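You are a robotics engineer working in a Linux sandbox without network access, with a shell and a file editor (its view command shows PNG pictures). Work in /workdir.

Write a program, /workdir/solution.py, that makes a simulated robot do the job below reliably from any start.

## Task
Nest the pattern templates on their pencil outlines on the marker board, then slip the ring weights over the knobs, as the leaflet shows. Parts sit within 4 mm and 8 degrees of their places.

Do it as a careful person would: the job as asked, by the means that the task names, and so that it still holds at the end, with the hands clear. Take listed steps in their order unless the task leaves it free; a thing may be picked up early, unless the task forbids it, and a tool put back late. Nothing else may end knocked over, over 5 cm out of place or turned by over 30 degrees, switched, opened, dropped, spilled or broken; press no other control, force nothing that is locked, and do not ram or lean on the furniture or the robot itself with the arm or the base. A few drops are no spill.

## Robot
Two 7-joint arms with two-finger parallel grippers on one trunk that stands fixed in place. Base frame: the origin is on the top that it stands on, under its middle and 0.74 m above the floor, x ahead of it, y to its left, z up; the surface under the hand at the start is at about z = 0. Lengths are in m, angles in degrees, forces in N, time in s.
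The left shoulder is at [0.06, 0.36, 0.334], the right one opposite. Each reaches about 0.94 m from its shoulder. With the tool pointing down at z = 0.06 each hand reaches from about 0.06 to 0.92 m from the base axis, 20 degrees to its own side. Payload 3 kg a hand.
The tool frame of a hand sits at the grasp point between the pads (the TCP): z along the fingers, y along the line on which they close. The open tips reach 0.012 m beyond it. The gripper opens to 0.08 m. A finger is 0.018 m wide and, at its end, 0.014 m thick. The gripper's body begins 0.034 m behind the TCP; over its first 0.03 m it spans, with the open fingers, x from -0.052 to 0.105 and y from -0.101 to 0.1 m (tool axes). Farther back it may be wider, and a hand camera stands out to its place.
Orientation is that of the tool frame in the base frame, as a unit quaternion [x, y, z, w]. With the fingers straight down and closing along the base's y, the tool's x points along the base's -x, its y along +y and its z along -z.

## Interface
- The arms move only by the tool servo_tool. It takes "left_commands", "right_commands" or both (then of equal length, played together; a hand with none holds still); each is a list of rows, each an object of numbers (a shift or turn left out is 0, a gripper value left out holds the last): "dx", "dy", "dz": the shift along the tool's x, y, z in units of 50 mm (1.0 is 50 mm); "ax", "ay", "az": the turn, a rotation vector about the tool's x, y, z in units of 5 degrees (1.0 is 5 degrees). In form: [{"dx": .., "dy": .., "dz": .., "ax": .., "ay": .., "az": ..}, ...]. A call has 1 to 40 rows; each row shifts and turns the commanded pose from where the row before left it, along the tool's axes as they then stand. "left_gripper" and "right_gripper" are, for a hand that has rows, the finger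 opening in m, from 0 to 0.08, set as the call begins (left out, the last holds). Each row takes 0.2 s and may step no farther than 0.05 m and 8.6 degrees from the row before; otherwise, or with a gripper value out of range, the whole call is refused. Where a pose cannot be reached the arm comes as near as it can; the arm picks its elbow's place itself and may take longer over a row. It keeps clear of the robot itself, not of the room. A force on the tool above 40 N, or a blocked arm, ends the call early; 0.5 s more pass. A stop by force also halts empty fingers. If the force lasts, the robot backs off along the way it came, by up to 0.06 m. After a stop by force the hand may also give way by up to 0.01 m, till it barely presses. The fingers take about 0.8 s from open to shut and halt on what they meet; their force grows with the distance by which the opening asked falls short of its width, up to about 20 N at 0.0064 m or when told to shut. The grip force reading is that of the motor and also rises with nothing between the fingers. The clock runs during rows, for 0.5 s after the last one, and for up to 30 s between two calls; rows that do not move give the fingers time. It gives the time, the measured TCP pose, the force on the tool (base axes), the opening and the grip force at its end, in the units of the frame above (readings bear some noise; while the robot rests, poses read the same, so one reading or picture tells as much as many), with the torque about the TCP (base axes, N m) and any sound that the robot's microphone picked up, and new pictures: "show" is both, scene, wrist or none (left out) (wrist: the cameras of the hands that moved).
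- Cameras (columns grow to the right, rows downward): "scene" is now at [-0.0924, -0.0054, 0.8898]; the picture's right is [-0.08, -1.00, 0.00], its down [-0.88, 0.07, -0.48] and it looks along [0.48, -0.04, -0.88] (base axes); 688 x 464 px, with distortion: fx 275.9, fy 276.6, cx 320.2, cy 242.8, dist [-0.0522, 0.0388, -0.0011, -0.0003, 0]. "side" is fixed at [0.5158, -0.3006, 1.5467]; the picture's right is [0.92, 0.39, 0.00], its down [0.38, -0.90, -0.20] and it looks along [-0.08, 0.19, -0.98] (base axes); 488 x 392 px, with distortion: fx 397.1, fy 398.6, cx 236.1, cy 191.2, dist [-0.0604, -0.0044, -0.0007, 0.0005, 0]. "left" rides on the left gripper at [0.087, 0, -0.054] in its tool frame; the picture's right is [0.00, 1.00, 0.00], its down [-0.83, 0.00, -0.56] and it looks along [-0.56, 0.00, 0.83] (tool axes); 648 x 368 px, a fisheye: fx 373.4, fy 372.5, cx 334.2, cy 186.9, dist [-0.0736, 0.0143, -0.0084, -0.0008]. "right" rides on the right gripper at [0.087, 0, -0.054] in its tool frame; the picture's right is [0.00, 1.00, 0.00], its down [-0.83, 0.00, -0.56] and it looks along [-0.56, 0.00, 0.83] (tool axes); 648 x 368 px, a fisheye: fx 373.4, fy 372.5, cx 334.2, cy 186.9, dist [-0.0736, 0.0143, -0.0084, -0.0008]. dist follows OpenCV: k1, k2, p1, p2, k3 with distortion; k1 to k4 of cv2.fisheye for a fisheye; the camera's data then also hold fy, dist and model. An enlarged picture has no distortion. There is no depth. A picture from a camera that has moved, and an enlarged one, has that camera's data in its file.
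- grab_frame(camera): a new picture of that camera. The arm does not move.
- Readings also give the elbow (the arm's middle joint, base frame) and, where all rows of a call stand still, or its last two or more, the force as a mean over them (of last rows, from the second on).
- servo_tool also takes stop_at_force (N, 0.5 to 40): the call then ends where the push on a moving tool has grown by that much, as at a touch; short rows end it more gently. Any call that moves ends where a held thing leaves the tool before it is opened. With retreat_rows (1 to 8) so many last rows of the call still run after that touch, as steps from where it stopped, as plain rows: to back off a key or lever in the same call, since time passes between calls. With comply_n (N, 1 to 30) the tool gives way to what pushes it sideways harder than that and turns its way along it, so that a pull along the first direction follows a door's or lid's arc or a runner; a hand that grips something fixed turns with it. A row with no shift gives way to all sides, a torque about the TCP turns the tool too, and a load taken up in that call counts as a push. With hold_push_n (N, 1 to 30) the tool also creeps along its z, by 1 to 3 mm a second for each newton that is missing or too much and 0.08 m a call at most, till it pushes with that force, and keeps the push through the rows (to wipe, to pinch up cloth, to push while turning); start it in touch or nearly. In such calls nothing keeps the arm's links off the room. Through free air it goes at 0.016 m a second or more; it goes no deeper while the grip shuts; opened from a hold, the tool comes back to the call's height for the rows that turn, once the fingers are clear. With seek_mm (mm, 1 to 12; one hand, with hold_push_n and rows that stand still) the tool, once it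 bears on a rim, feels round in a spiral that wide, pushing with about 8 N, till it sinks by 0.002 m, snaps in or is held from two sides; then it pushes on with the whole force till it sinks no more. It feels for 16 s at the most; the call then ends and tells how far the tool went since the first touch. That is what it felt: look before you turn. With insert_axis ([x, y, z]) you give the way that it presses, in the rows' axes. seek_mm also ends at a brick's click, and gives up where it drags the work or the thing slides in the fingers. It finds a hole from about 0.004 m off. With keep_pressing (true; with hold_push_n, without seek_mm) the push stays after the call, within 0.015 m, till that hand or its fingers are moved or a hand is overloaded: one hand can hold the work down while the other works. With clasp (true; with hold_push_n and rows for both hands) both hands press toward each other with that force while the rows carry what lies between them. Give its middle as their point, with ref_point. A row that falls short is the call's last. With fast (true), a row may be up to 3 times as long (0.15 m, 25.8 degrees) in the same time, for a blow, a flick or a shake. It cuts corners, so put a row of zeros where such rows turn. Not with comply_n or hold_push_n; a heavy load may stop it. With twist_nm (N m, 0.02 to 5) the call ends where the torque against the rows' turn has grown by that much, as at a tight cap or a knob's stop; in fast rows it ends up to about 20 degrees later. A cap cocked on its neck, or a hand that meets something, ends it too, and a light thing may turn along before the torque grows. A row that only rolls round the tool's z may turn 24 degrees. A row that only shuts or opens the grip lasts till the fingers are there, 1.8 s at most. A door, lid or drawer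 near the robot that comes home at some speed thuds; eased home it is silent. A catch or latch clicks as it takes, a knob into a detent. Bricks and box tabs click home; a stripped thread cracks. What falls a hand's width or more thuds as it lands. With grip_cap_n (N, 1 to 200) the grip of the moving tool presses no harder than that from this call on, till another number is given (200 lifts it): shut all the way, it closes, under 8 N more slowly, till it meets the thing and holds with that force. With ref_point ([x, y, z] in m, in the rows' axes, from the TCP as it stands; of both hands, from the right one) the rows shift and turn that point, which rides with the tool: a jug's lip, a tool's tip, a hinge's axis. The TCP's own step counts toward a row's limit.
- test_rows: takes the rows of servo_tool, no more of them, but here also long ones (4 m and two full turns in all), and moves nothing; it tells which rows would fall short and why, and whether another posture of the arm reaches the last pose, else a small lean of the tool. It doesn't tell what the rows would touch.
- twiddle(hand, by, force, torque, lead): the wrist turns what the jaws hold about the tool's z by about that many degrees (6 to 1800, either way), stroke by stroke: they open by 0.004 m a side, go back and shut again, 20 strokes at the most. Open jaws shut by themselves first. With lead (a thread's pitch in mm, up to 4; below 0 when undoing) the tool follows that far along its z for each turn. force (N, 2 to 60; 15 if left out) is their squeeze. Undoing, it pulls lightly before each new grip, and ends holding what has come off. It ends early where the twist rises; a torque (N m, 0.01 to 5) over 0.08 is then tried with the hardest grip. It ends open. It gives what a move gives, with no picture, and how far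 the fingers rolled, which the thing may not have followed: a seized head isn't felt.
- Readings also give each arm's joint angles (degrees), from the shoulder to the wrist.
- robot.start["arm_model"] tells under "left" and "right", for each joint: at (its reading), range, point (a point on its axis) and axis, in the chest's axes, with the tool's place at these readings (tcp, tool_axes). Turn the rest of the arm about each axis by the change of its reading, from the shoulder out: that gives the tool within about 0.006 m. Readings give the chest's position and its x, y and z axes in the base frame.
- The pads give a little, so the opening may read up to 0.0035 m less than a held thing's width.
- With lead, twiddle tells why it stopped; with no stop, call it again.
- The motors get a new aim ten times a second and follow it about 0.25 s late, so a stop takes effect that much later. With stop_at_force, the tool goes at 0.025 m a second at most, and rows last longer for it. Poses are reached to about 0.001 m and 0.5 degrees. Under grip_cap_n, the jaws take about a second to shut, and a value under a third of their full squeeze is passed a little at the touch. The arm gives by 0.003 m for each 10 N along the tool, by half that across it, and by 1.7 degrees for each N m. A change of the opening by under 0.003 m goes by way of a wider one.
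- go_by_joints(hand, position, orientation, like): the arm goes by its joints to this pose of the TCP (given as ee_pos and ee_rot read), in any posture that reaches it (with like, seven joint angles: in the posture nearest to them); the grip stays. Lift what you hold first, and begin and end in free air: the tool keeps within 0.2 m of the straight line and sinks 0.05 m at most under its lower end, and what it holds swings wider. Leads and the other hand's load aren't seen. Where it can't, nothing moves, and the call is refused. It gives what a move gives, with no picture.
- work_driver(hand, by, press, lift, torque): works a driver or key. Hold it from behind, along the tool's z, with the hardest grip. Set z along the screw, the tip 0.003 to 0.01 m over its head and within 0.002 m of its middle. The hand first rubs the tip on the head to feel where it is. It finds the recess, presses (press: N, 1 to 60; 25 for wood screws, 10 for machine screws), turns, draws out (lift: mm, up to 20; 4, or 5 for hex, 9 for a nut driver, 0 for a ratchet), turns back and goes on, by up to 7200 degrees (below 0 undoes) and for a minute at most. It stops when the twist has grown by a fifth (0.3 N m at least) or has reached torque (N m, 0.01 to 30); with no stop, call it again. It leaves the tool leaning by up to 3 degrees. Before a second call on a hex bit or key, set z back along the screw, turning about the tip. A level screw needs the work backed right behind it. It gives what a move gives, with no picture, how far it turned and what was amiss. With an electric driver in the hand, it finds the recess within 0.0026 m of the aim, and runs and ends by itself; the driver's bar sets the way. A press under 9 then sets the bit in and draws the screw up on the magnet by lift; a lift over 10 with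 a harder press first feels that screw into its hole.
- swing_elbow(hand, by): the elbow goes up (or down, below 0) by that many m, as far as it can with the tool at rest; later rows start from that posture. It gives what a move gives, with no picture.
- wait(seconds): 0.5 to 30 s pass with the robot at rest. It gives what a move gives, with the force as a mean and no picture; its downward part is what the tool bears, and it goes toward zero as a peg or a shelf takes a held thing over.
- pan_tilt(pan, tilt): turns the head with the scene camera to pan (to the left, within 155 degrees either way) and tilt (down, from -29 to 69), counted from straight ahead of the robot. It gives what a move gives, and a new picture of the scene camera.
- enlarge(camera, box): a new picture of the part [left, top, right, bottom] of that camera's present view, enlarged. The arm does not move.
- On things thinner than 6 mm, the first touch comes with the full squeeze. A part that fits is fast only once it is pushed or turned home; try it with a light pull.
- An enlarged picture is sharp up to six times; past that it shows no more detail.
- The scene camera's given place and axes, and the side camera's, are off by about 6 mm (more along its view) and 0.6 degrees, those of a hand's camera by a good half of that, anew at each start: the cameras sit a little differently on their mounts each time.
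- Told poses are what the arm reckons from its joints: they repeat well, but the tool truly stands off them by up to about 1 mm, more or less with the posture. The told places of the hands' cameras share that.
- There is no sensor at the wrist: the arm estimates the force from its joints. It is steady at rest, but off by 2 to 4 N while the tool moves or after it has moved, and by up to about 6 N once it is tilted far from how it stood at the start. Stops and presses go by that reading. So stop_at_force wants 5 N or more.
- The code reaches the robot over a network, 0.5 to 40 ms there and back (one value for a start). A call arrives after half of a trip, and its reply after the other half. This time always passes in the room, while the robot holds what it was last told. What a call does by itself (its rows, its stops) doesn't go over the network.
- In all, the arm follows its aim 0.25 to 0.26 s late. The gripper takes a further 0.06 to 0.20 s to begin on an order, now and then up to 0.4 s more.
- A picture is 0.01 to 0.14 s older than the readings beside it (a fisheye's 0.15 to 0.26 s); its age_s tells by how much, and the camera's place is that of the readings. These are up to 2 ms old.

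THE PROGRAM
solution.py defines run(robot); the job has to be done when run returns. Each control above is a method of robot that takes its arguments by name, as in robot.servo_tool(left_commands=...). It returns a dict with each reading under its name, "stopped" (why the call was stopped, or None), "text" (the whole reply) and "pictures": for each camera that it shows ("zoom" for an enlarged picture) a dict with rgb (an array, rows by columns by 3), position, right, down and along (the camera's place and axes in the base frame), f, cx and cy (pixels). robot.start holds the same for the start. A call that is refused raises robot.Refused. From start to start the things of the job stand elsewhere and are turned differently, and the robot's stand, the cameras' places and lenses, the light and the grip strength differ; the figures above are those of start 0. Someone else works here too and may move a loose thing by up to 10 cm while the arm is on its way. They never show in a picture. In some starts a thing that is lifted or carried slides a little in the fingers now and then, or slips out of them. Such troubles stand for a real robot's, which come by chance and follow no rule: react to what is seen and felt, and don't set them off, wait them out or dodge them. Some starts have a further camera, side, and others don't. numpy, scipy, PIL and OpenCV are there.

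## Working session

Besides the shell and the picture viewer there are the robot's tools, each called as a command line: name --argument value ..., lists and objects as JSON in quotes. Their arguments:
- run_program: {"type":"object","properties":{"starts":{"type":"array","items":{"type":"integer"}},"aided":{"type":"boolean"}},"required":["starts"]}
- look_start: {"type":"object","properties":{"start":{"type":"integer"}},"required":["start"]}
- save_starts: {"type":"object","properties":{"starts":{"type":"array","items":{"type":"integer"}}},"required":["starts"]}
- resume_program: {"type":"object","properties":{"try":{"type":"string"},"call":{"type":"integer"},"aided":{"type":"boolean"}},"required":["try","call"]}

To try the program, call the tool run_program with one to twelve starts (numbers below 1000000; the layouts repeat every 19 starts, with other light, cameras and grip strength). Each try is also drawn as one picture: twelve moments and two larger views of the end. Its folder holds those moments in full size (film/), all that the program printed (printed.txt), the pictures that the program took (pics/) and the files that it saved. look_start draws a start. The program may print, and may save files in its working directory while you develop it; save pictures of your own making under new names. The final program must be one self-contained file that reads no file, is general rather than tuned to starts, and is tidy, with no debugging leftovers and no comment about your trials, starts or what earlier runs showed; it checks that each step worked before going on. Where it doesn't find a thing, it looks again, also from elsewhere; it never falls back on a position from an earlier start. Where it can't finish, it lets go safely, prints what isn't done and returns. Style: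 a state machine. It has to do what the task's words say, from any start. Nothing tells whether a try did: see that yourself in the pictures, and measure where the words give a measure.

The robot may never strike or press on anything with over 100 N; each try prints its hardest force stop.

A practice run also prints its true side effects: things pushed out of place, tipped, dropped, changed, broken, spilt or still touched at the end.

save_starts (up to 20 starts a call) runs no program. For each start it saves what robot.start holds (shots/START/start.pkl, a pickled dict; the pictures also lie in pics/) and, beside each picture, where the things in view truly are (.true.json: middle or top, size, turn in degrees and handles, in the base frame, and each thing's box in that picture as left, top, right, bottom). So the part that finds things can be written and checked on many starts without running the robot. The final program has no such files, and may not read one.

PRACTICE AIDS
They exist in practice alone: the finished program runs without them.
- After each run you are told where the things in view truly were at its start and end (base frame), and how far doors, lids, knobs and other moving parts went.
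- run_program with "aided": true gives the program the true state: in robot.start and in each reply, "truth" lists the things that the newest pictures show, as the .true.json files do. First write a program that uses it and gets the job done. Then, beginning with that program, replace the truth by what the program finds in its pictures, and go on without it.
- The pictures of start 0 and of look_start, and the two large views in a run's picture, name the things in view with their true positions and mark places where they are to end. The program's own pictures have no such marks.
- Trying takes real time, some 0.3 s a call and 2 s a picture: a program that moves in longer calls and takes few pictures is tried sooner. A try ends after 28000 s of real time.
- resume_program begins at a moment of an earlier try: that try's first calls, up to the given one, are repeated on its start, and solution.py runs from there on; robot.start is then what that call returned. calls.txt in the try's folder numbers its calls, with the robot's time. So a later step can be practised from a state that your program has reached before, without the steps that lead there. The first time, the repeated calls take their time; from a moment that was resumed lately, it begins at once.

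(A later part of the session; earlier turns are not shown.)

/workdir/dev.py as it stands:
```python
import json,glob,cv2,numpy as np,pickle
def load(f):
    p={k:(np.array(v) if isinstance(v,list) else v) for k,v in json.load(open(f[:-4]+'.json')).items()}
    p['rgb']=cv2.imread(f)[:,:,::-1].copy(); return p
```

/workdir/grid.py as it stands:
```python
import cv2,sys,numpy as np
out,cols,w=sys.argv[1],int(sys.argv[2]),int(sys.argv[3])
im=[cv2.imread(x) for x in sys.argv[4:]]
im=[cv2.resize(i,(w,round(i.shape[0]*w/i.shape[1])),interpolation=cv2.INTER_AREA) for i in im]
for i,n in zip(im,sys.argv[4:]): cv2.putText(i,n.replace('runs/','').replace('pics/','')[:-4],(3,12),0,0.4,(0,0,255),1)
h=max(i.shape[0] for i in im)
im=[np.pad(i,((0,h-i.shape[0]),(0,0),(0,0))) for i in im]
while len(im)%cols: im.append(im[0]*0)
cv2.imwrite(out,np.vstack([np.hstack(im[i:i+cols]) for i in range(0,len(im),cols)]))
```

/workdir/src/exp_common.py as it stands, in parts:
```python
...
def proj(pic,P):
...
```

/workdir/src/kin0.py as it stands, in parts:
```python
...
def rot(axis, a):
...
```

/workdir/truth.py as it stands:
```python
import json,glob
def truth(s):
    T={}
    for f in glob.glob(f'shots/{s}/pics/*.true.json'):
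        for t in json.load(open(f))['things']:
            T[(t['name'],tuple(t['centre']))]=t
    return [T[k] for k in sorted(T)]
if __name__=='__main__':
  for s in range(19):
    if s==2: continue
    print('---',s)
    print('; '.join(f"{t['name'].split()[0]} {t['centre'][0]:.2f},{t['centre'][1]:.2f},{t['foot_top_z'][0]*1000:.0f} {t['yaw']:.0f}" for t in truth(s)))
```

View /workdir/pics/a.png

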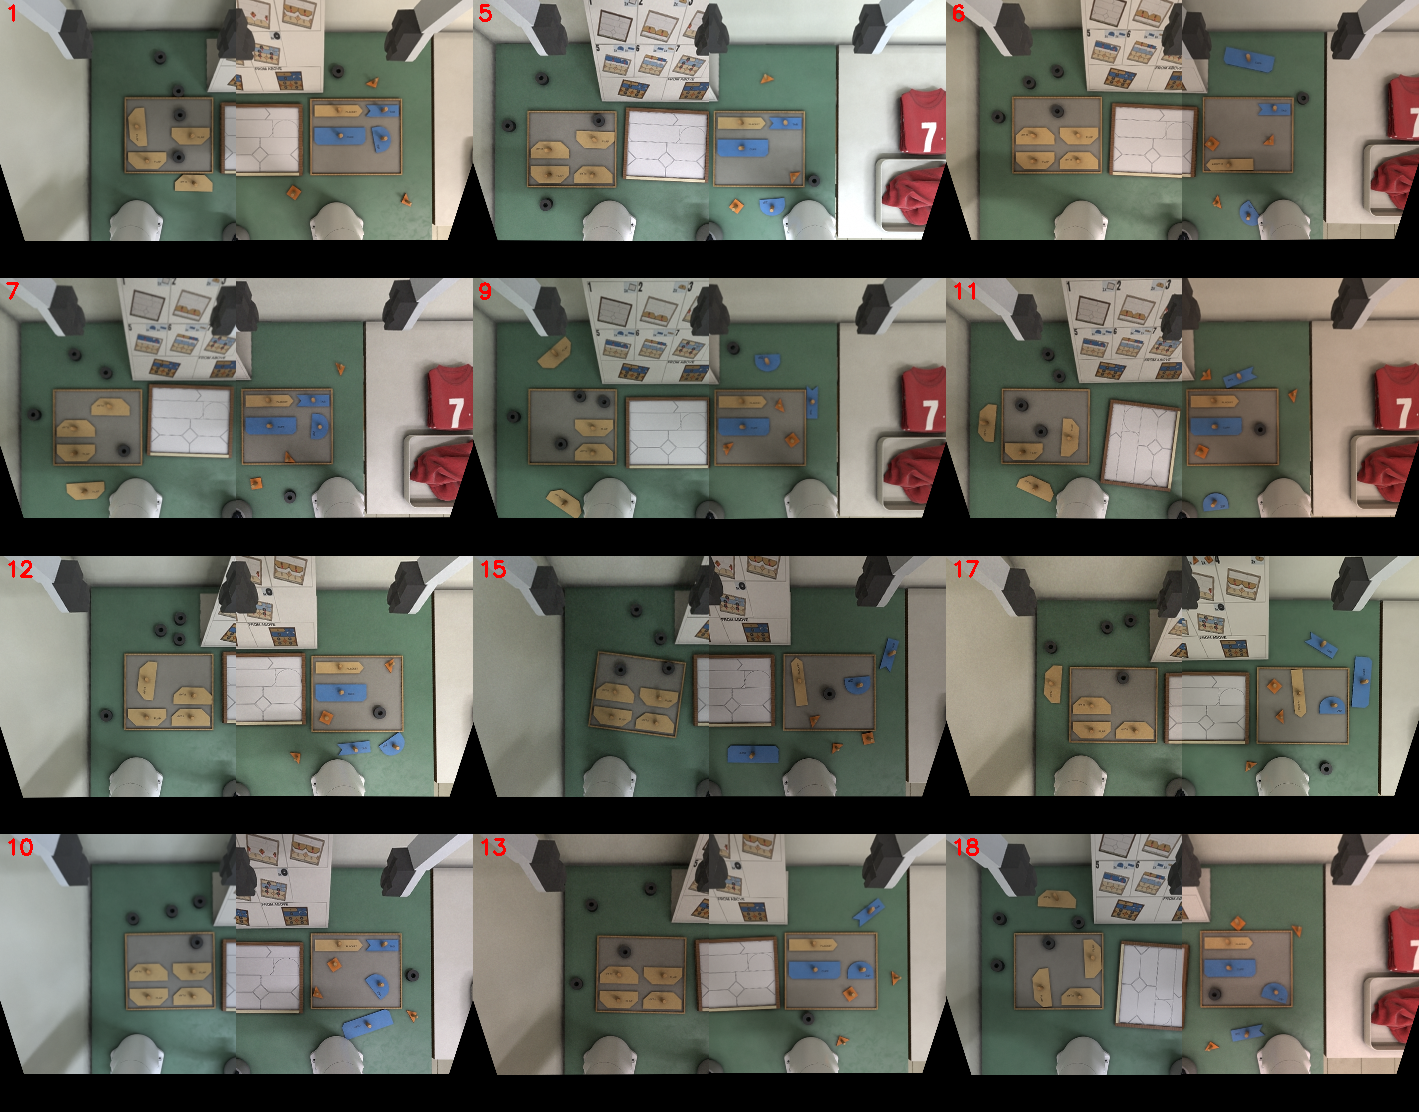

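```bash
cd /workdir; cat >> dev.py <<'E'
STARTS=[s for s in range(19) if s!=2]
def sdir(s): return (glob.glob(f'runs/009_start{s}')+glob.glob(f'runs/010_start{s}'))[0]
E
cat > t6.py <<'E'
exec(open('src/kin0.py').read()); exec(open('src/exp_common.py').read())
from dev import *
from truth import truth
from collections import defaultdict
np.set_printoptions(precision=2)
S=defaultdict(list); Rl=defaultdict(list)
def f(c): return np.array([np.log(c[0]/c[2]),np.log(c[1]/np.sqrt(c[0]*c[2])),np.log(c.mean())])
for s in STARTS:
  T=truth(s); b=[t for t in T if 'marker' in t['name']][0]
  for i,sg in ((3,1),(4,-1)):
    pic=load(f'{sdir(s)}/pics/00{i}_zoom.png')
    def col(t,pts,z):
        P=np.c_[np.array(pts)/1000,np.zeros(len(pts))]@rot(2,np.radians(t['yaw'])).T+[*t['centre'][:2],z]
        return cv2.remap(pic['rgb'],proj(pic,P)[None].astype('f4'),None,1)[0].astype(float)+2
    g=[(x,y) for x in range(-100,101,13) for y in range(-80,81,13)]
    w=f(np.median(col(b,g,.006),0)); S['paper'].append(w)
    def add(n,c): S[n].append(f(c)); Rl[n].append(f(c)-w)
    add('green',np.median(col(dict(yaw=90,centre=[.6,b['centre'][1]+sg*.4]),g,0),0))
    c=col(dict(yaw=90,centre=[.34,b['centre'][1]+sg*.34]),g,0); add('tray',np.median(c[np.abs(np.log(c[:,0]/c[:,2])-w[0])<.3],0))
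    c=col(b,[(x,y) for x in range(-100,101,13) for y in range(108,135,1)],.013); a=np.log(c[:,0]/c[:,2]); add('frame',np.median(c[a>np.percentile(a,75)],0))
    for t in T:
        if (t['centre'][1]-b['centre'][1])*sg<0.05: continue
        n=t['name'][:4]
        if n in('pock','cuff','plac','slee'): add('tan' if n[0]=='p' else 'blue',np.median(col(t,[(x,y) for x in range(-40,41,4) for y in range(-10,11,4)],.008),0))
        if n in('diam','vent'):
            c=col(t,[(x,y) for x in range(-20,21,2) for y in range(-20,21,2)],.008); a=np.log(c[:,0]/c[:,2]); add('orange',np.median(c[a>np.percentile(a,80)],0))
        if n=='ring': add('ring',np.median(col(t,[(x,y) for x in range(-14,15,2) for y in range(-14,15,2)],.016),0))
for n in S: print(n,*np.percentile(S[n],[0,50,100],axis=0).T,'  rel',*(np.percentile(Rl[n],[0,50,100],axis=0).T if Rl[n] else []))
np.set_printoptions(precision=3)
def ray(p,u,v): return p['along']+p['right']*(u-p['cx'])/p['f']+p['down']*(v-p['cy'])/p['f']
def hit(p,u,v,ax,val): d=ray(p,u,v); return p['position']+d*(val-p['position'][ax])/d[ax]
p=load('runs/004_start14/pics/010_zoom.png'); a=hit(p,262,356,2,0); print(a,hit(p,500,144,1,a[1]),hit(p,462,337,2,0))
p=load('runs/003_start0/pics/002_zoom.png'); a=hit(p,133,441,2,0);b=hit(p,594,415,2,0); print(a,b,hit(p,68,89,1,a[1]),hit(p,606,64,1,b[1]))
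L,Rr=load('runs/008_start0/pics/003_zoom.png'),load('runs/008_start0/pics/004_zoom.png')
def tri(a,b):
    d1,d2=ray(L,*a),ray(Rr,*b); t=np.linalg.lstsq(np.c_[d1,-d2],Rr['position']-L['position'],rcond=None)[0]; return L['position']+d1*t[0]
print('clamp',tri((42,146),(1211-648,139)),tri((85,146),(1251-648,139)),'foot',hit(L,120,167,2,0),hit(L,150,140,2,0),'pole',tri((60,80),(1235-648,74)),tri((10,22),(1288-648,15)))
print('tray',tri((237,280),(-1000,0)) if 0 else [hit(L,u,v,2,.014) for u,v in ((236.5,280.5),(441.5,280.5),(441.5,456),(238,456.5))])
E
python t6.py; python grid.py pics/a.png 2 600 runs/008_start0/pics/032_left.png runs/009_start11/pics/000_scene.png
```

```text
paper [-0.08  0.06  0.19] [-0.05 -0.01  0.02] [4.84 5.11 5.41]   rel
green [-0.17 -0.04  0.12] [0.17 0.21 0.25] [4.08 4.38 4.73]   rel [-0.12 -0.07 -0.02] [0.21 0.22 0.24] [-1.01 -0.77 -0.51]
tray [0.   0.14 0.31] [-0.02  0.02  0.05] [4.32 4.63 4.88]   rel [0.06 0.09 0.12] [0.01 0.03 0.04] [-0.67 -0.53 -0.28]
frame [0.47 0.68 0.84] [-0.03  0.01  0.06] [3.88 4.2  4.47]   rel [0.4  0.62 0.71] [-0.01  0.01  0.07] [-1.13 -0.91 -0.8 ]
tan [0.42 0.58 0.79] [0.04 0.09 0.12] [4.44 4.75 4.96]   rel [0.49 0.55 0.61] [0.08 0.1  0.12] [-0.78 -0.4  -0.21]
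ring [-0.14  0.    0.16] [-0.03  0.03  0.07] [3.56 3.83 4.28]   rel [-0.09 -0.01  0.04] [-0.01  0.03  0.08] [-1.55 -1.33 -0.95]
blue [-0.77 -0.63 -0.45] [-0.03  0.02  0.06] [4.29 4.61 4.87]   rel [-0.75 -0.7  -0.56] [-0.01  0.02  0.07] [-0.73 -0.49 -0.26]
orange [0.97 1.25 1.57] [0.02 0.1  0.15] [3.97 4.52 4.85]   rel [1.   1.19 1.38] [0.02 0.1  0.15] [-0.86 -0.61 -0.41]
[ 0.554 -0.295  0.   ] [ 0.705 -0.295  0.265] [ 0.75  -0.295  0.   ]
[0.53  0.224 0.   ] [ 0.526 -0.192  0.   ] [0.689 0.224 0.251] [ 0.669 -0.192  0.264]
clamp [ 0.081 -0.028  0.112] [0.08  0.023 0.11 ] foot [ 0.052 -0.005  0.   ] [0.009 0.043 0.   ] pole [ 0.003 -0.002  0.116] [-0.008 -0.001  0.178]
tray [array([0.234, 0.184, 0.014]), array([0.235, 0.502, 0.014]), array([0.507, 0.502, 0.014]), array([0.507, 0.186, 0.014])]
```

View /workdir/pics/a.png

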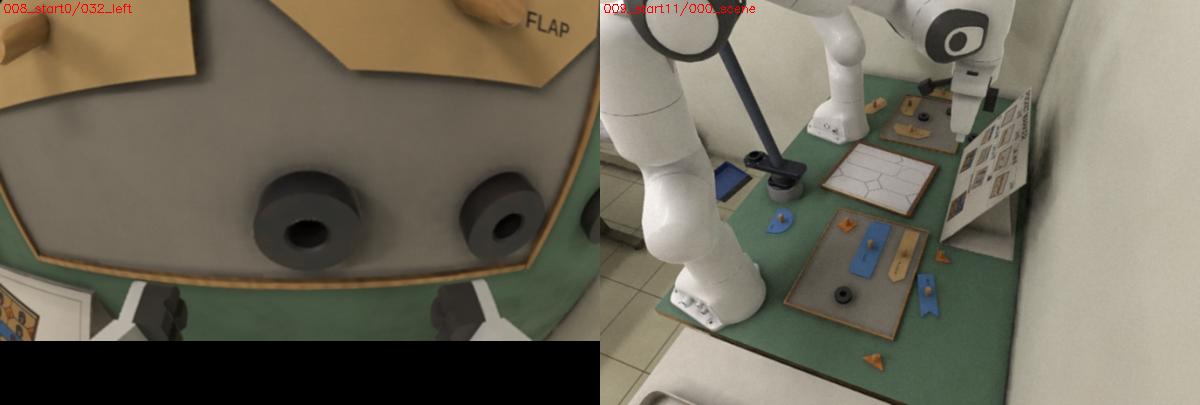

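```bash
cd /workdir
cat > src/a_model.py <<'E'
"""Nest the pattern templates on the marker board, then slip the ring weights over the knobs.

The hand cameras are calibrated on the board's pencil outlines. Each part is then found, measured
where it lies, in the fingers and in its place, and moved along paths that are checked against a
model of the room. Lengths are in metres and angles in radians; poses are 4 x 4 matrices.
"""
from dataclasses import dataclass
from enum import Enum, auto
from itertools import product

import cv2
import numpy as np
from scipy.ndimage import gaussian_filter1d
from scipy.spatial.transform import Rotation

MM, DEG = 0.001, np.pi / 180


class Trouble(Exception):
    """A step did not work."""


# ---------------------------------------------------------------------------------------- geometry

def rot(axis, angle):
    """Rotation matrices about the x (0), y (1) or z (2) axis."""
    angle = np.asarray(angle, float)
    matrix = np.zeros(angle.shape + (3, 3))
    i, j = (axis + 1) % 3, (axis + 2) % 3
    matrix[..., axis, axis] = 1
    matrix[..., i, i] = matrix[..., j, j] = np.cos(angle)
    matrix[..., j, i] = np.sin(angle)
    matrix[..., i, j] = -np.sin(angle)
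    return matrix


def make_pose(rotation, position=(0, 0, 0)):
    pose = np.zeros(np.shape(rotation)[:-2] + (4, 4))
    pose[..., :3, :3], pose[..., :3, 3], pose[..., 3, 3] = rotation, position, 1
    return pose


def flat_pose(x, y, z=0.0, yaw=0.0):
    return make_pose(rot(2, yaw), (x, y, z))


def hand_down(yaw, lean):
    """The tool pointing down with its camera toward yaw and its top leaning away from the camera."""
    return make_pose(rot(2, yaw) @ rot(1, -np.asarray(lean)) @ np.diag([1.0, -1, -1]))


def nudge(change):
    """The pose given by a shift and a rotation vector."""
    return make_pose(cv2.Rodrigues(np.array(change[3:6], float))[0], change[:3])


def raised(pose, height):
    return flat_pose(0, 0, height) @ pose


def apply(pose, points):
    return points @ np.swapaxes(pose[..., :3, :3], -1, -2) + pose[..., None, :3, 3]


def at_height(points, z):
    return np.concatenate([points, np.full(np.shape(points)[:-1] + (1,), z)], -1)


def yaw_of(pose):
    return np.arctan2(pose[1, 0] - pose[0, 1], pose[0, 0] + pose[1, 1])


def tilt_of(pose):
    return np.arccos(np.clip(pose[2, 2], -1, 1))


def difference(a, b):
    """The distance and the angle between two poses."""
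    angle = np.arccos(np.clip((np.sum(a[:3, :3] * b[:3, :3]) - 1) / 2, -1, 1))
    return np.linalg.norm(a[:3, 3] - b[:3, 3]), angle


def unit(vectors):
    return vectors / np.maximum(np.linalg.norm(vectors, axis=-1, keepdims=True), 1e-12)


def ramp(value, zero, one):
    return np.clip((value - zero) / (one - zero), 0, 1)


def rectangle(half_x, half_y):
    return np.array([(half_x, half_y), (-half_x, half_y), (-half_x, -half_y), (half_x, -half_y)])


def circle(radius, count=24):
    angles = np.arange(count) * 2 * np.pi / count
    return radius * np.c_[np.cos(angles), np.sin(angles)]


def border_points(outline, spacing):
    """Points along a counter-clockwise outline, and the outward normals there."""
    points, normals = [], []
    for a, b in zip(outline, np.roll(outline, -1, 0)):
        count = max(1, round(np.linalg.norm(b - a) / spacing))
        points.append(a + (b - a) * (np.arange(count)[:, None] + 0.5) / count)
        normals.append(np.tile(unit(b - a)[::-1] * (1, -1), (count, 1)))
    return np.vstack(points), np.vstack(normals)


def distance_outside(outline, points):
    """The distance of each point from an outline, negative inside it."""
    contour = (outline / MM).astype(np.float32)
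    return -MM * np.array([cv2.pointPolygonTest(contour, (p[0] / MM, p[1] / MM), True) for p in points])


# --------------------------------------------------------------------------- the parts and the job

@dataclass(frozen=True, eq=False)
class Kind:
    """A kind of part. Its frame is on its underside, on the axis of the knob or bore."""
    name: str
    colour: str
    outline: np.ndarray
    grip_width: float = 14 * MM
    thickness: float = 4 * MM
    height: float = 30 * MM
    symmetry: int = 1

    @property
    def radius(self):
        return np.linalg.norm(self.outline, axis=1).max()


def millimetres(*points):
    return np.array(points, float) * MM


FLAP = Kind("pocket flap", "tan", millimetres(
    (67.5, 29.5), (-67.5, 29.5), (-67.5, -1.3), (-38, -29.5), (38, -29.5), (67.5, -1.3)))
PLACKET = Kind("placket", "tan", millimetres((-85, 20), (-85, -20), (68, -20), (85, 0), (68, 20)))
VENT = Kind("vent gusset", "orange", millimetres((9, 26), (-18, 0), (9, -26)), grip_width=10 * MM)
DIAMOND = Kind("diamond gusset", "orange", circle(27 * MM, 4), symmetry=4)
CUFF = Kind("cuff", "blue", millimetres((90, 30), (-90, 30), (-90, -18), (-78, -30), (78, -30), (90, -18)))
TAB = Kind("sleeve tab", "blue", millimetres((57, 20), (-59, 20), (-42, 0), (-59, -20), (57, -20)))
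ZIP = Kind("zip guard", "blue", millimetres(*(circle(1)[:13] * (45, 38) - (0, 8)), (-45, -30), (45, -30)))
RING = Kind("ring weight", "black", circle(21 * MM, 48), 42 * MM, 14 * MM, 14 * MM)
KINDS = (FLAP, PLACKET, VENT, DIAMOND, CUFF, TAB, ZIP, RING)

BOARD_OUTSIDE, BOARD_INSIDE = rectangle(0.150, 0.126), rectangle(0.138, 0.114)
PAPER_Z, FRAME_Z = 6 * MM, 13 * MM
TRAY_OUTSIDE, TRAY_FLOOR_Z, TRAY_RIM_Z, TRAY_RIM_WIDTH = rectangle(0.135, 0.160), 6 * MM, 12 * MM, 8 * MM
LEAFLET_FOOT, LEAFLET_HEIGHT, LEAFLET_SLOPE = rectangle(0.1, 0.21) + (0.1, 0), 0.265, 60 * DEG

# The leaflet's steps: kind, x and y of the knob in mm and turn in degrees, the board's ruler at -y.
LEAFLET_STEPS = (
    ((FLAP, -68.5, -82.5, 180), (FLAP, 68.5, -82.5, 180)),
    ((VENT, -127, -52, 180), (VENT, 127, -52, 0), (DIAMOND, 0, -52, 0)),
    ((FLAP, -68.5, -21.5, 0), (FLAP, 68.5, -21.5, 0)),
    ((ZIP, 91, 40, 0), (CUFF, -46, 40, 0)),
    ((TAB, 79, 92, 0), (PLACKET, -51, 92, 0)),
    ((RING, -68.5, -82.5, 0), (RING, 68.5, -82.5, 0), (RING, -68.5, -21.5, 0), (RING, 68.5, -21.5, 0),
     (RING, -46, 40, 0)),
)


@dataclass(eq=False)
class Part:
    kind: Kind
    pose: np.ndarray

    def plate(self, z=None):
        return apply(self.pose, at_height(self.kind.outline, self.kind.thickness if z is None else z))

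    def handle(self):
        """Points round the top and the foot of what the fingers hold: the knob, or the whole ring."""
        rim = circle(self.kind.grip_width / 2, 16)
        foot = 0 if self.kind is RING else self.kind.thickness
        return apply(self.pose, np.vstack([at_height(rim, self.kind.height), at_height(rim, foot)]))


@dataclass(eq=False)
class Slot:
    """A place on the board, in the board's frame, and the part that lies in it."""
    kind: Kind
    pose: np.ndarray
    step: int
    part: Part = None


def leaflet_slots():
    return [Slot(kind, flat_pose(x * MM, y * MM, PAPER_Z + FLAP.thickness * (kind is RING), turn * DEG), step)
            for step, entries in enumerate(LEAFLET_STEPS, 2) for kind, x, y, turn in entries]


E
cat > src/b_vision.py <<'E'
# ------------------------------------------------------------------------------------------ vision

CAMERA_ON_TOOL = make_pose(rot(1, -34.2 * DEG) @ rot(2, 90 * DEG), (0.087, 0, -0.054))
MAT_WARMTH, MAT_GREENNESS = -0.07, 0.22


def finger_boxes(width):
    """The fingers and the front of the gripper's body, as ranges of x, y and z in the tool frame."""
    boxes = [((-0.024, 0.024), (-0.103, 0.103), (-0.06, -0.035))]
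    for sign in (1, -1):
        for inner, outer, z in ((0, 0.0145, (-0.009, 0.011)), (0.009, 0.021, (-0.018, -0.009)),
                                (0.011, 0.027, (-0.036, -0.018))):
            boxes.append(((-0.0095, 0.0095), (sign * (width / 2 + inner), sign * (width / 2 + outer)), z))
    return boxes


class Camera:
    """A hand camera: its lens, and how it truly sits and tints compared with what is told."""

    def __init__(self, picture):
        self.lens = picture
        self.mount = np.eye(4)
        self.stretch = np.ones(2)
        self.calibrated = False
        self.tint = None

    def box_around(self, points):
        """The box of the fisheye picture that holds these points of the camera's frame."""
        lens = self.lens
        angle = np.minimum(np.arctan2(np.hypot(points[:, 0], points[:, 1]), points[:, 2]), 65 * DEG)
        bent = angle * (1 + sum(k * angle ** (2 * i + 2) for i, k in enumerate(lens["dist"])))
        pixels = unit(points[:, :2]) * bent[:, None] * lens["f"] + (lens["cx"], lens["cy"])
        size = np.array(lens["rgb"].shape[1::-1])
        low = np.clip(pixels.min(0), 0, size - 40)
        return [int(v) for v in (*low, *np.clip(pixels.max(0), low + 40, size))]

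    def wide_box(self):
        lens = self.lens
        half = np.array([0.78, 0.34]) * lens["f"]
        return [int(v) for sign in (-1, 1) for v in (lens["cx"], lens["cy"]) + sign * half]


class View:
    """An enlarged picture of a hand camera, as layers of warmth, greenness and brightness."""

    def __init__(self, picture, camera, finger_width):
        self.camera = camera
        axes = Rotation.from_matrix(np.c_[picture["right"], picture["down"], picture["along"]])
        self.told = make_pose(axes.as_matrix(), picture["position"])
        self.tool = self.told @ np.linalg.inv(CAMERA_ON_TOOL)
        self.focal, self.centre = picture["f"], np.array([picture["cx"], picture["cy"]])
        red, green, blue = cv2.split(np.log(cv2.GaussianBlur(picture["rgb"].astype(np.float32), (0, 0), 0.7) + 3))
        self.layers = cv2.merge([red - blue, green - (red + blue) / 2, (red + green + blue) / 3])
        if camera.tint is None:
            mat = self.layers[(self.layers[..., 1] > 0.13) & (np.abs(self.layers[..., 0]) < 0.3)]
            if len(mat) < 0.03 * red.size:
                raise Trouble("the table is not in view")
            camera.tint = np.median(mat, 0)[:2] - (MAT_WARMTH, MAT_GREENNESS)
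        self.layers[..., :2] -= camera.tint
        self.clear = np.ones(red.shape, np.uint8)
        margin = (1.5 * MM if camera.calibrated else 8 * MM) * np.array([-1, 1])
        for box in finger_boxes(finger_width):
            self.blank(self.clear, apply(self.tool, np.array(list(product(*(np.sort(box) + margin))))))

    @property
    def pose(self):
        return self.told @ self.camera.mount

    def local(self, points):
        pose = self.pose
        return (points - pose[:3, 3]) @ pose[:3, :3] * (*self.camera.stretch, 1)

    def project(self, points):
        local = self.local(points)
        return local[..., :2] / np.maximum(local[..., 2:], 5 * MM) * self.focal + self.centre

    def blank(self, mask, points):
        """Clear the part of a mask that a convex body covers."""
        if (self.local(points)[:, 2] > 5 * MM).all():
            cv2.fillConvexPoly(mask, cv2.convexHull(np.round(self.project(points)).astype(np.int32)), 0)

    def sample(self, points, ignore=()):
        """The layers at a grid of points, and which points are in view and not on an ignored body."""
        mask = self.clear.copy()
        for body in ignore:
            self.blank(mask, body)
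        pixels = self.project(points).astype(np.float32)
        return (cv2.remap(self.layers, pixels, None, cv2.INTER_LINEAR, borderMode=cv2.BORDER_REPLICATE),
                cv2.remap(mask, pixels, None, cv2.INTER_NEAREST) > 0)

    def pixel_size(self, point):
        return max(self.local(point)[2], 0.05) / self.focal


def likeness(colour, layers):
    """How much each sample looks like a colour, from 0 to 1."""
    warmth, greenness = layers[..., 0], layers[..., 1]
    if colour == "blue":
        return ramp(warmth, -0.22, -0.42)
    if colour == "tan":
        return ramp(warmth, 0.25, 0.4) * ramp(warmth, 1.0, 0.85)
    if colour == "orange":
        return ramp(warmth, 0.68, 0.92)
    if colour == "wood":
        return ramp(warmth, 0.15, 0.35)
    if colour == "green":
        return ramp(greenness, 0.09, 0.15) * ramp(np.abs(warmth), 0.35, 0.22)
    return ramp(greenness, 0.16, 0.1) * ramp(np.abs(warmth), 0.38, 0.26)


class TopView:
    """A level square of the room as the views show it from above; columns run along x, rows along y."""

    def __init__(self, views, middle, half, cell, z=0.0, ignore=()):
        steps = np.arange(-round(half / cell), round(half / cell) + 1) * cell
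        self.cell = cell
        self.points = at_height(np.stack(np.meshgrid(middle[0] + steps, middle[1] + steps), -1), z)
        self.samples = [view.sample(self.points, ignore) for view in views]
        self.seen = np.any([seen for _, seen in self.samples], 0)

    def colour(self, colour):
        maps = []
        for layers, seen in self.samples:
            like, brightness = likeness(colour, layers), np.ascontiguousarray(layers[..., 2])
            if colour == "black":
                around = cv2.morphologyEx(brightness, cv2.MORPH_CLOSE, np.ones((round(0.07 / self.cell),) * 2))
                like = like * ramp(around - brightness, 0.3, 0.45)
            elif colour == "white":
                mat = np.median(brightness[seen & (likeness("green", layers) > 0.9)])
                like = like * ramp(brightness - mat, 0.25, 0.5)
            maps.append(like * seen)
        return np.max(maps, 0).astype(np.float32)

    def inside(self, outline):
        corners = np.round((outline[:, :2] - self.points[0, 0, :2]) / self.cell * 16).astype(np.int32)
        return cv2.fillPoly(np.zeros(self.seen.shape, np.uint8), [corners], 1, shift=4) > 0

    def disc(self, diameter):
        return cv2.getStructuringElement(cv2.MORPH_ELLIPSE, (round(diameter / self.cell) | 1,) * 2)

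    def blobs(self, mask, least_width):
        """The points of each patch of a mask that is at least so wide."""
        mask = cv2.morphologyEx(mask.astype(np.uint8), cv2.MORPH_OPEN, self.disc(least_width))
        count, labels = cv2.connectedComponents(mask)
        return [self.points[labels == label][:, :2] for label in range(1, count)]

    def match(self, outline, yaws, bands, allowed=True):
        """The best score and pose for an outline; bands are (map, from, to) by distance outside it."""
        reach = round((np.linalg.norm(outline, axis=1).max() + max(b[2] for b in bands)) / self.cell) + 2
        best = (-np.inf, None)
        for yaw in yaws:
            corners = np.round((outline @ rot(2, yaw)[:2, :2].T / self.cell + reach) * 16).astype(np.int32)
            shape = cv2.fillPoly(np.zeros((2 * reach + 1,) * 2, np.uint8), [corners], 1, shift=4)
            outside = self.cell * (cv2.distanceTransform(1 - shape, cv2.DIST_L2, 3)
                                   - cv2.distanceTransform(shape, cv2.DIST_L2, 3) + shape)
            score = 0
            for layer, low, high in bands:
                band = ((outside >= low) & (outside <= high)).astype(np.float32)
                score = score + cv2.filter2D(layer, -1, band / band.sum(), borderType=cv2.BORDER_CONSTANT)
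            score = np.where(allowed, score, -np.inf)
            peak = np.unravel_index(np.argmax(score), score.shape)
            if score[peak] > best[0]:
                best = (float(score[peak]), flat_pose(*self.points[peak][:2], 0, yaw))
        return best


def solve(residuals, spreads, scale):
    """Robust least squares for a change whose terms are expected to stay within their spreads."""
    change, spreads = np.zeros(len(spreads)), np.maximum(spreads, 1e-7)
    for _ in range(4):
        error = residuals(change)
        slopes = np.stack([residuals(change + step) - error for step in np.eye(len(change)) * 1e-6], 1) / 1e-6
        weights = 1 / (1 + (error / scale) ** 2) ** 2 / max(scale, 0.8 * MM) ** 2
        change -= np.linalg.solve(slopes.T * weights @ slopes + np.diag(spreads ** -2.0),
                                  slopes.T @ (weights * error) + change / spreads ** 2)
    return change


@dataclass
class Sighting:
    """Points of a model, each seen in a plane through the camera, and how many were looked for."""
    points: np.ndarray
    planes: np.ndarray
    sought: int

    def __add__(self, other):
        return Sighting(np.vstack([self.points, other.points]), np.vstack([self.planes, other.planes]),
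                        self.sought + other.sought)

    def errors(self, view, pose):
        return np.sum(view.local(apply(pose, self.points)) * self.planes, 1)

    def support(self, view, pose):
        """The share of the points in view that were seen where this pose puts them."""
        tolerance = max(0.5 * MM, view.pixel_size(pose[:3, 3]))
        return np.sum(np.abs(self.errors(view, pose)) < tolerance) / max(self.sought, 16)


class Scan:
    """Profiles of a view across the edges of a model."""

    def __init__(self, view, pose, points, normals, reach, ignore):
        self.view, self.points, self.reach = view, points, reach
        self.step = np.clip(view.pixel_size(pose[:3, 3]) / 2, 0.12 * MM, 0.5 * MM)
        count = round((reach + 3 * MM) / self.step)
        self.offsets = np.arange(-count, count + 1) * self.step
        self.world, self.across = apply(pose, points), normals @ pose[:3, :2].T
        self.along = np.cross(pose[:3, 2], self.across)
        lines = self.world[:, None] + self.offsets[:, None] * self.across[:, None]
        strips = np.vstack([lines + shift * self.along[:, None] for shift in (-0.6 * MM, 0, 0.6 * MM)])
        layers, seen = view.sample(strips, ignore)
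        self.layers, self.seen = np.mean(np.split(layers, 3), 0), np.all(np.split(seen, 3), 0)

    def sighting(self, response, least, wanted):
        """Take each profile's strongest peak of the response, the nearer the better."""
        rows = np.arange(len(response))
        wanted = wanted & self.seen[:, np.abs(self.offsets) < MM].all(1)
        peaks = (response >= np.roll(response, 1, 1)) & (response >= np.roll(response, -1, 1)) & self.seen
        merit = response * peaks * np.maximum(1 - (self.offsets / self.reach) ** 2, 0) * (response > least)
        best = np.clip(np.argmax(merit, 1), 1, len(self.offsets) - 2)
        before, top, after = (response[rows, best + i] for i in (-1, 0, 1))
        offset = self.offsets[best] + self.step * (after - before) / np.maximum(4 * top - 2 * (before + after), 1e-6)
        found = self.world + offset[:, None] * self.across
        planes = unit(np.cross(self.view.local(found), self.view.local(found + self.along * MM)))
        good = wanted & (merit[rows, best] > 0)
        return Sighting(self.points[good], planes[good], int(wanted.sum()))


def behind(view, points, plates):
    """Which points the camera cannot see for one of these level plates."""
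    eye, hidden = view.pose[:3, 3], np.zeros(len(points), bool)
    for plate in plates:
        share = (plate[:, 2].mean() - points[:, 2]) / (eye[2] - points[:, 2])
        crossing = (points + share[:, None] * (eye - points))[:, :2]
        near = (share > 0) & (np.abs(crossing - plate[:, :2].mean(0)) < np.ptp(plate[:, :2], axis=0)).all(1)
        hidden[near] |= distance_outside(plate[:, :2], crossing[near]) < 0.6 * MM
    return hidden


def sight_prism(view, pose, outline, heights, colour, reach, plates=(), ignore=()):
    """Find the silhouette of an upright prism: the foot of the walls in view, the top of the others."""
    points, normals = border_points(outline, np.clip(np.ptp(outline) / 30, 2 * MM, 6 * MM))
    eye = np.linalg.solve(pose, view.pose)[:3, 3]
    wall = np.sum((eye[:2] - points) * normals, 1) > 0
    scan = Scan(view, pose, np.c_[points, np.where(wall, *heights)], normals, reach, ignore)
    blur = 2.0
    slope = gaussian_filter1d(scan.layers, blur, axis=1, order=1) * 3.5 * blur
    brighter = np.where((wall | (colour == "black"))[:, None], np.maximum(slope[..., 2], 0), slope[..., 2])
    contrast = np.sqrt(slope[..., 0] ** 2 + 2 * slope[..., 1] ** 2 + 0.5 * brighter ** 2)
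    inner = np.roll(gaussian_filter1d(scan.layers, blur, axis=1), 6, 1)
    like = likeness(colour, inner)
    if colour == "black":
        like = like * ramp(inner[..., 2] - np.percentile(inner[:, scan.offsets < 0, 2], 50), 0.45, 0.25)
    return scan.sighting(contrast * like, 0.1, ~behind(view, scan.world, plates))


class Pencil:
    """The pencil outlines: points on them, and how far the next line runs beside each."""

    def __init__(self):
        outlines = [Part(slot.kind, slot.pose).plate(0)[:, :2] for slot in leaflet_slots() if slot.kind is not RING]
        rows = []
        for outline in outlines:
            points, normals = border_points(outline, 5 * MM)
            gap = np.min([distance_outside(other, points) for other in outlines if other is not outline], 0)
            plain = ((gap < 2.6 * MM) | (gap > 5 * MM)) & (distance_outside(BOARD_INSIDE, points) < -8 * MM)
            rows.append(np.c_[points, normals, gap][plain])
        rows = np.vstack(rows)
        self.points, self.normals, self.gaps = at_height(rows[:, :2], PAPER_Z), rows[:, 2:4], rows[:, 4]

    def sight(self, view, pose, reach, plates, ignore):
        scan = Scan(view, pose, self.points, self.normals, reach, ignore)
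        blur = 2.0
        dark = np.maximum(gaussian_filter1d(scan.layers[..., 2], blur, axis=1, order=2), 0) * 3 * blur ** 2
        dark *= likeness("white", scan.layers)
        beside = np.array([np.interp(scan.offsets + gap * (gap < 3 * MM), scan.offsets, row)
                           for row, gap in zip(dark, self.gaps)])
        return scan.sighting(np.sqrt(dark * beside), 0.04, ~behind(view, scan.world, plates))


def track(view, pose, sight, spreads, reaches):
    """Refine a pose by its edges, sought within shrinking reaches; gives the pose and its support."""
    start = pose
    for reach in reaches:
        sighting = sight(pose, reach)
        if len(sighting.points) < 6:
            return start, 0.0
        errors = sighting.errors(view, pose)
        keep = np.abs(errors) < reach
        kept = Sighting(sighting.points[keep], sighting.planes[keep], sighting.sought)
        pose = pose @ nudge(solve(lambda c: kept.errors(view, pose @ nudge(c)), np.array(spreads), reach / 2.5))
    return pose, sighting.support(view, pose)


LEVEL = (0.02, 0.02, 0, 0, 0, 20 * DEG)
FREE = (0.02, 0.02, 3 * MM, 3 * DEG, 3 * DEG, 20 * DEG)
COARSE, FINE = millimetres(8, 5, 3, 2, 1.2), millimetres(3, 2, 1.2)


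def track_part(view, part, spreads, reaches, others=()):
    """Refine the pose of a part among others; gives the pose and its support."""
    kind, plates = part.kind, [other.plate() for other in others if other.kind is not RING]
    handles = [other.handle() for other in others]

    def sight(pose, reach):
        own = [] if kind is RING else [Part(kind, pose).handle()]
        return sight_prism(view, pose, kind.outline, (0, kind.thickness), kind.colour, reach, plates, handles + own)

    return track(view, part.pose, sight, np.array(spreads) * (1, 1, 1, 1, 1, kind is not RING), reaches)


class Board:
    """The marker board, measured by its frame and its pencil outlines."""

    def __init__(self):
        self.pencil = Pencil()

    def sight(self, view, pose, reach, parts=()):
        plates = [part.plate(z) for part in parts for z in (0.5 * MM, None)]
        handles = [part.handle() for part in parts]
        sighting = (sight_prism(view, pose, BOARD_OUTSIDE, (0, FRAME_Z), "wood", reach, plates, handles)
                    + sight_prism(view, pose, BOARD_INSIDE[::-1], (PAPER_Z, FRAME_Z), "wood", reach, plates, handles))
        return sighting + self.pencil.sight(view, pose, reach, plates, handles) if reach < 4 * MM else sighting

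    def track(self, view, pose, spreads, reaches, parts=()):
        return track(view, pose, lambda p, reach: self.sight(view, p, reach, parts), spreads, reaches)

    def pencil_support(self, view, pose):
        return self.pencil.sight(view, pose, 1.5 * MM, (), ()).support(view, pose)

    def calibrate(self, views, poses):
        """Fit a camera's mount so that all its views show one level board; gives its pose and the error."""
        camera = views[0].camera
        sightings = [self.pencil.sight(view, pose, 1.2 * MM, (), ()) for view, pose in zip(views, poses)]
        board, mount, stretch = flat_pose(*poses[0][:2, 3], 0, yaw_of(poses[0])), camera.mount, camera.stretch

        def errors(change):
            camera.mount, camera.stretch = mount @ nudge(change), stretch * (1 + change[12:])
            return np.concatenate([s.errors(v, board @ nudge(change[6:12])) for v, s in zip(views, sightings)])

        for scale in millimetres(50, 1, 0.4):
            change = solve(errors, np.r_[[0.01] * 3, [DEG] * 3, LEVEL, 0.003, 0.003], scale)
            error = np.median(np.abs(errors(change)))
            board, mount, stretch = board @ nudge(change[6:12]), camera.mount, camera.stretch
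        return board, error


def find_table(top):
    """The pose of the table's middle, its x toward the far wall, and the table's half size."""
    patches = [blob for blob in top.blobs(top.colour("green") > 0.6, 0.016) if len(blob) * top.cell ** 2 > 0.004]
    if not patches:
        raise Trouble("the table is not in view")
    middle, size, angle = cv2.minAreaRect(np.vstack(patches).astype(np.float32))
    quarters = round(angle / 90)
    return flat_pose(*middle, 0, (angle - 90 * quarters) * DEG), np.roll(size, quarters) / 2


def find_board(top, on_table):
    """The rough pose of the board, which may still be half a turn out."""
    bands = [(top.colour("white") * on_table, -0.1, -0.016), (top.colour("wood") * on_table, -0.01, 0)]
    score, pose = top.match(BOARD_OUTSIDE, np.arange(0, 180, 2) * DEG, bands)
    if score < 1.2:
        raise Trouble("the marker board is not in view")
    return pose


def find_leaflet(top, table, free):
    """The pose of the middle of the leaflet's front edge."""
    green = top.colour("green")
    bands = [((top.colour("white") - green) * free, -0.05, 0), (green, 0.002, 0.01)]
    score, pose = top.match(LEAFLET_FOOT * (0.6, 1), yaw_of(table) + np.arange(-30, 31, 1.5) * DEG, bands)
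    if score < 0.5:
        raise Trouble("the leaflet is not in view")
    return pose


def find_trays(views, top, free):
    """The outlines of the trays."""
    trays, rim, floor = [], top.colour("wood"), 1 - top.colour("green")
    for _ in range(2):
        bands = [(floor * free, -0.2, 0), (rim * free, -0.01, 0.002), (-floor * free, 0.008, 0.016)]
        score, pose = top.match(TRAY_OUTSIDE, np.arange(0, 180, 2) * DEG, bands)
        if score < 0.9:
            break
        view = min(views, key=lambda v: np.linalg.norm(v.pose[:2, 3] - pose[:2, 3]))
        outline = TRAY_OUTSIDE
        for reach in millimetres(14, 5):
            seen = sight_prism(view, pose, outline, (0, TRAY_RIM_Z), "wood", reach)
            change = solve(lambda c: seen.errors(view, pose @ nudge(c) @ np.diag([1 + c[6], 1 + c[7], 1, 1])),
                           np.r_[LEVEL, 0.02, 0.02], reach / 2)
            pose, outline = pose @ nudge(change), outline * (1 + change[6:])
        trays.append(apply(pose, at_height(outline, 0))[:, :2])
        free = free & ~top.inside(trays[-1])
    return trays


def recognise(view, kinds, middle, radius, others=()):
    """The part of one of these kinds that best matches what lies near a point, with its score."""
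    cell = 1.5 * MM if max(kind.radius for kind in kinds) > 0.04 else MM
    best = (0.0, None)
    for kind in kinds:
        top = TopView([view], middle, radius + kind.radius + 0.03, cell, 3 * MM + kind.thickness)
        taken = np.zeros_like(top.seen)
        for other in others:
            if other.kind.colour == kind.colour:
                taken |= top.inside(other.plate())
        like = top.colour(kind.colour)
        inside = np.where(top.seen, like * np.where(taken, 0.4, 1), 0.4).astype(np.float32)
        around = np.where(top.seen & ~taken, -like, -0.2).astype(np.float32)
        yaws = [0.0] if kind is RING else np.arange(0, 360 / kind.symmetry, 6) * DEG
        near = np.linalg.norm(top.points[..., :2] - middle[:2], axis=-1) < radius
        bands = [(inside / 2, -0.1, 0), (inside / 2, -5 * MM, 0), (around, 2 * MM, 7 * MM)]
        score, pose = top.match(kind.outline, yaws, bands, near)
        if score > best[0]:
            best = (score, Part(kind, raised(pose, 3 * MM)))
    return best


E
cat > t7.py <<'E'
exec(open('src/a_model.py').read()+open('src/b_vision.py').read())
from dev import *
from truth import truth
import time
np.set_printoptions(precision=3,suppress=True,linewidth=170)
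B=Board()
for s in STARTS:
    t0=time.time()
    d=pickle.load(open(f'shots/{s}/start.pkl','rb'))
    cams={k:Camera(d['pictures'][k]) for k in('left','right')}
    V=[View(load(f'{sdir(s)}/pics/00{i}_zoom.png'),cams[k],.08) for i,k in((3,'left'),(4,'right'))]
    top=TopView(V,(.35,0),.9,.004)
    table,half=find_table(top); on=top.inside(apply(table,at_height(rectangle(*half),0)))
    b=find_board(top,on); free=on&~top.inside(apply(b,at_height(BOARD_OUTSIDE,0)))
    L=find_leaflet(top,table,free); free&=~top.inside(apply(L,at_height(LEAFLET_FOOT,0)))
    tr=find_trays(V,top,free)
    tb=[t for t in truth(s) if 'marker' in t['name']][0]
    print(s,'tab',np.r_[table[0,3]+half[0],table[1,3]+half[1],table[1,3]-half[1]],round(yaw_of(table)/DEG,1),'b',b[:2,3]-tb['centre'][:2],round((yaw_of(b)/DEG-tb['yaw'])%180),'L',L[:2,3],round(yaw_of(L)/DEG),[np.r_[t.mean(0),np.linalg.norm(t[0]-t[1]),np.linalg.norm(t[1]-t[2])].round(3).tolist() for t in tr],round(time.time()-t0,1))
E
python t7.py
```

```text
0 tab [ 0.758  0.624 -0.6  ] 0.0 b [-0.004  0.001] 1 L [0.538 0.004] 0 [[0.368, 0.342, 0.275, 0.32], [0.356, -0.33, 0.267, 0.322]] 7.4
1 tab [ 0.738  0.524 -0.704] 0.0 b [-0.005 -0.006] 0 L [ 0.518 -0.108] 2 [[0.364, 0.245, 0.269, 0.314], [0.358, -0.428, 0.27, 0.325]] 6.8
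3 tab [ 0.749  0.529 -0.713] -0.2 b [-0.009  0.   ] 1 L [ 0.522 -0.116] 0 [[0.368, 0.247, 0.273, 0.317], [0.359, -0.431, 0.27, 0.326]] 7.5
4 tab [ 0.745  0.525 -0.707] 0.3 b [0.003 0.001] 179 L [ 0.518 -0.076] 0 [[0.369, 0.247, 0.267, 0.311], [0.368, -0.43, 0.269, 0.325]] 7.2
5 tab [ 0.694  0.772 -0.456] 0.0 b [0.003 0.001] 0 L [0.486 0.176] 0 [[0.315, -0.181, 0.268, 0.323], [0.315, 0.491, 0.27, 0.316]] 6.2
6 tab [ 0.746  0.732 -0.508] 0.0 b [ 0.005 -0.002] 1 L [0.518 0.144] -2 [[0.365, -0.237, 0.267, 0.321], [0.365, 0.448, 0.272, 0.317]] 7.1
7 tab [ 0.694  0.776 -0.46 ] -0.0 b [0.001 0.002] 0 L [0.482 0.176] 0 [[0.314, 0.496, 0.27, 0.316], [0.317, -0.185, 0.268, 0.323]] 6.2
8 tab [ 0.742  0.524 -0.696] 0.0 b [-0.003 -0.005] 179 L [ 0.518 -0.116] 0 [[0.366, 0.245, 0.271, 0.316], [0.36, -0.426, 0.267, 0.322]] 6.4
9 tab [ 0.693  0.768 -0.461] -0.3 b [-0.002 -0.006] 0 L [0.47  0.176] 0 [[0.316, 0.489, 0.268, 0.313], [0.313, -0.185, 0.27, 0.324]] 7.3
10 tab [ 0.746  0.524 -0.7  ] 0.0 b [-0.008 -0.002] 0 L [ 0.518 -0.128] 2 [[0.358, 0.24, 0.272, 0.318], [0.357, -0.428, 0.267, 0.322]] 7.5
11 tab [ 0.694  0.768 -0.46 ] 0.0 b [-0.004 -0.003] 179 L [0.474 0.168] 2 [[0.317, 0.489, 0.266, 0.311], [0.314, -0.183, 0.271, 0.326]] 6.1
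12 tab [ 0.738  0.524 -0.708] 0.0 b [-0.008 -0.008] 0 L [ 0.522 -0.084] 0 [[0.362, 0.245, 0.27, 0.315], [0.355, -0.432, 0.269, 0.324]] 6.4
13 tab [ 0.738  0.524 -0.716] 0.0 b [-0.003 -0.005] 179 L [ 0.526 -0.076] 0 [[0.345, 0.248, 0.271, 0.316], [0.357, -0.435, 0.273, 0.329]] 6.8
14 tab [ 0.75   0.528 -0.708] 0.0 b [-0.007 -0.003] 1 L [ 0.534 -0.092] 0 [[0.367, 0.248, 0.273, 0.318], [0.355, -0.43, 0.269, 0.324]] 7.1
15 tab [ 0.742  0.524 -0.704] 0.0 b [-0.004 -0.001] 179 L [ 0.53  -0.084] 0 [[0.352, 0.262, 0.269, 0.314], [0.359, -0.429, 0.27, 0.326]] 7.3
16 tab [ 0.742  0.632 -0.608] 0.0 b [-0.001  0.   ] 0 L [ 0.522 -0.004] 2 [[0.368, 0.352, 0.269, 0.314], [0.367, -0.332, 0.27, 0.324]] 7.4
17 tab [ 0.696  0.529 -0.708] -0.3 b [-0.003  0.002] 0 L [ 0.474 -0.1  ] 1 [[0.315, 0.25, 0.266, 0.311], [0.312, -0.428, 0.27, 0.322]] 7.4
18 tab [ 0.742  0.724 -0.508] 0.0 b [-0.005  0.002] 2 L [0.53  0.112] 0 [[0.365, -0.231, 0.272, 0.327], [0.357, 0.442, 0.271, 0.316]] 7.7
```

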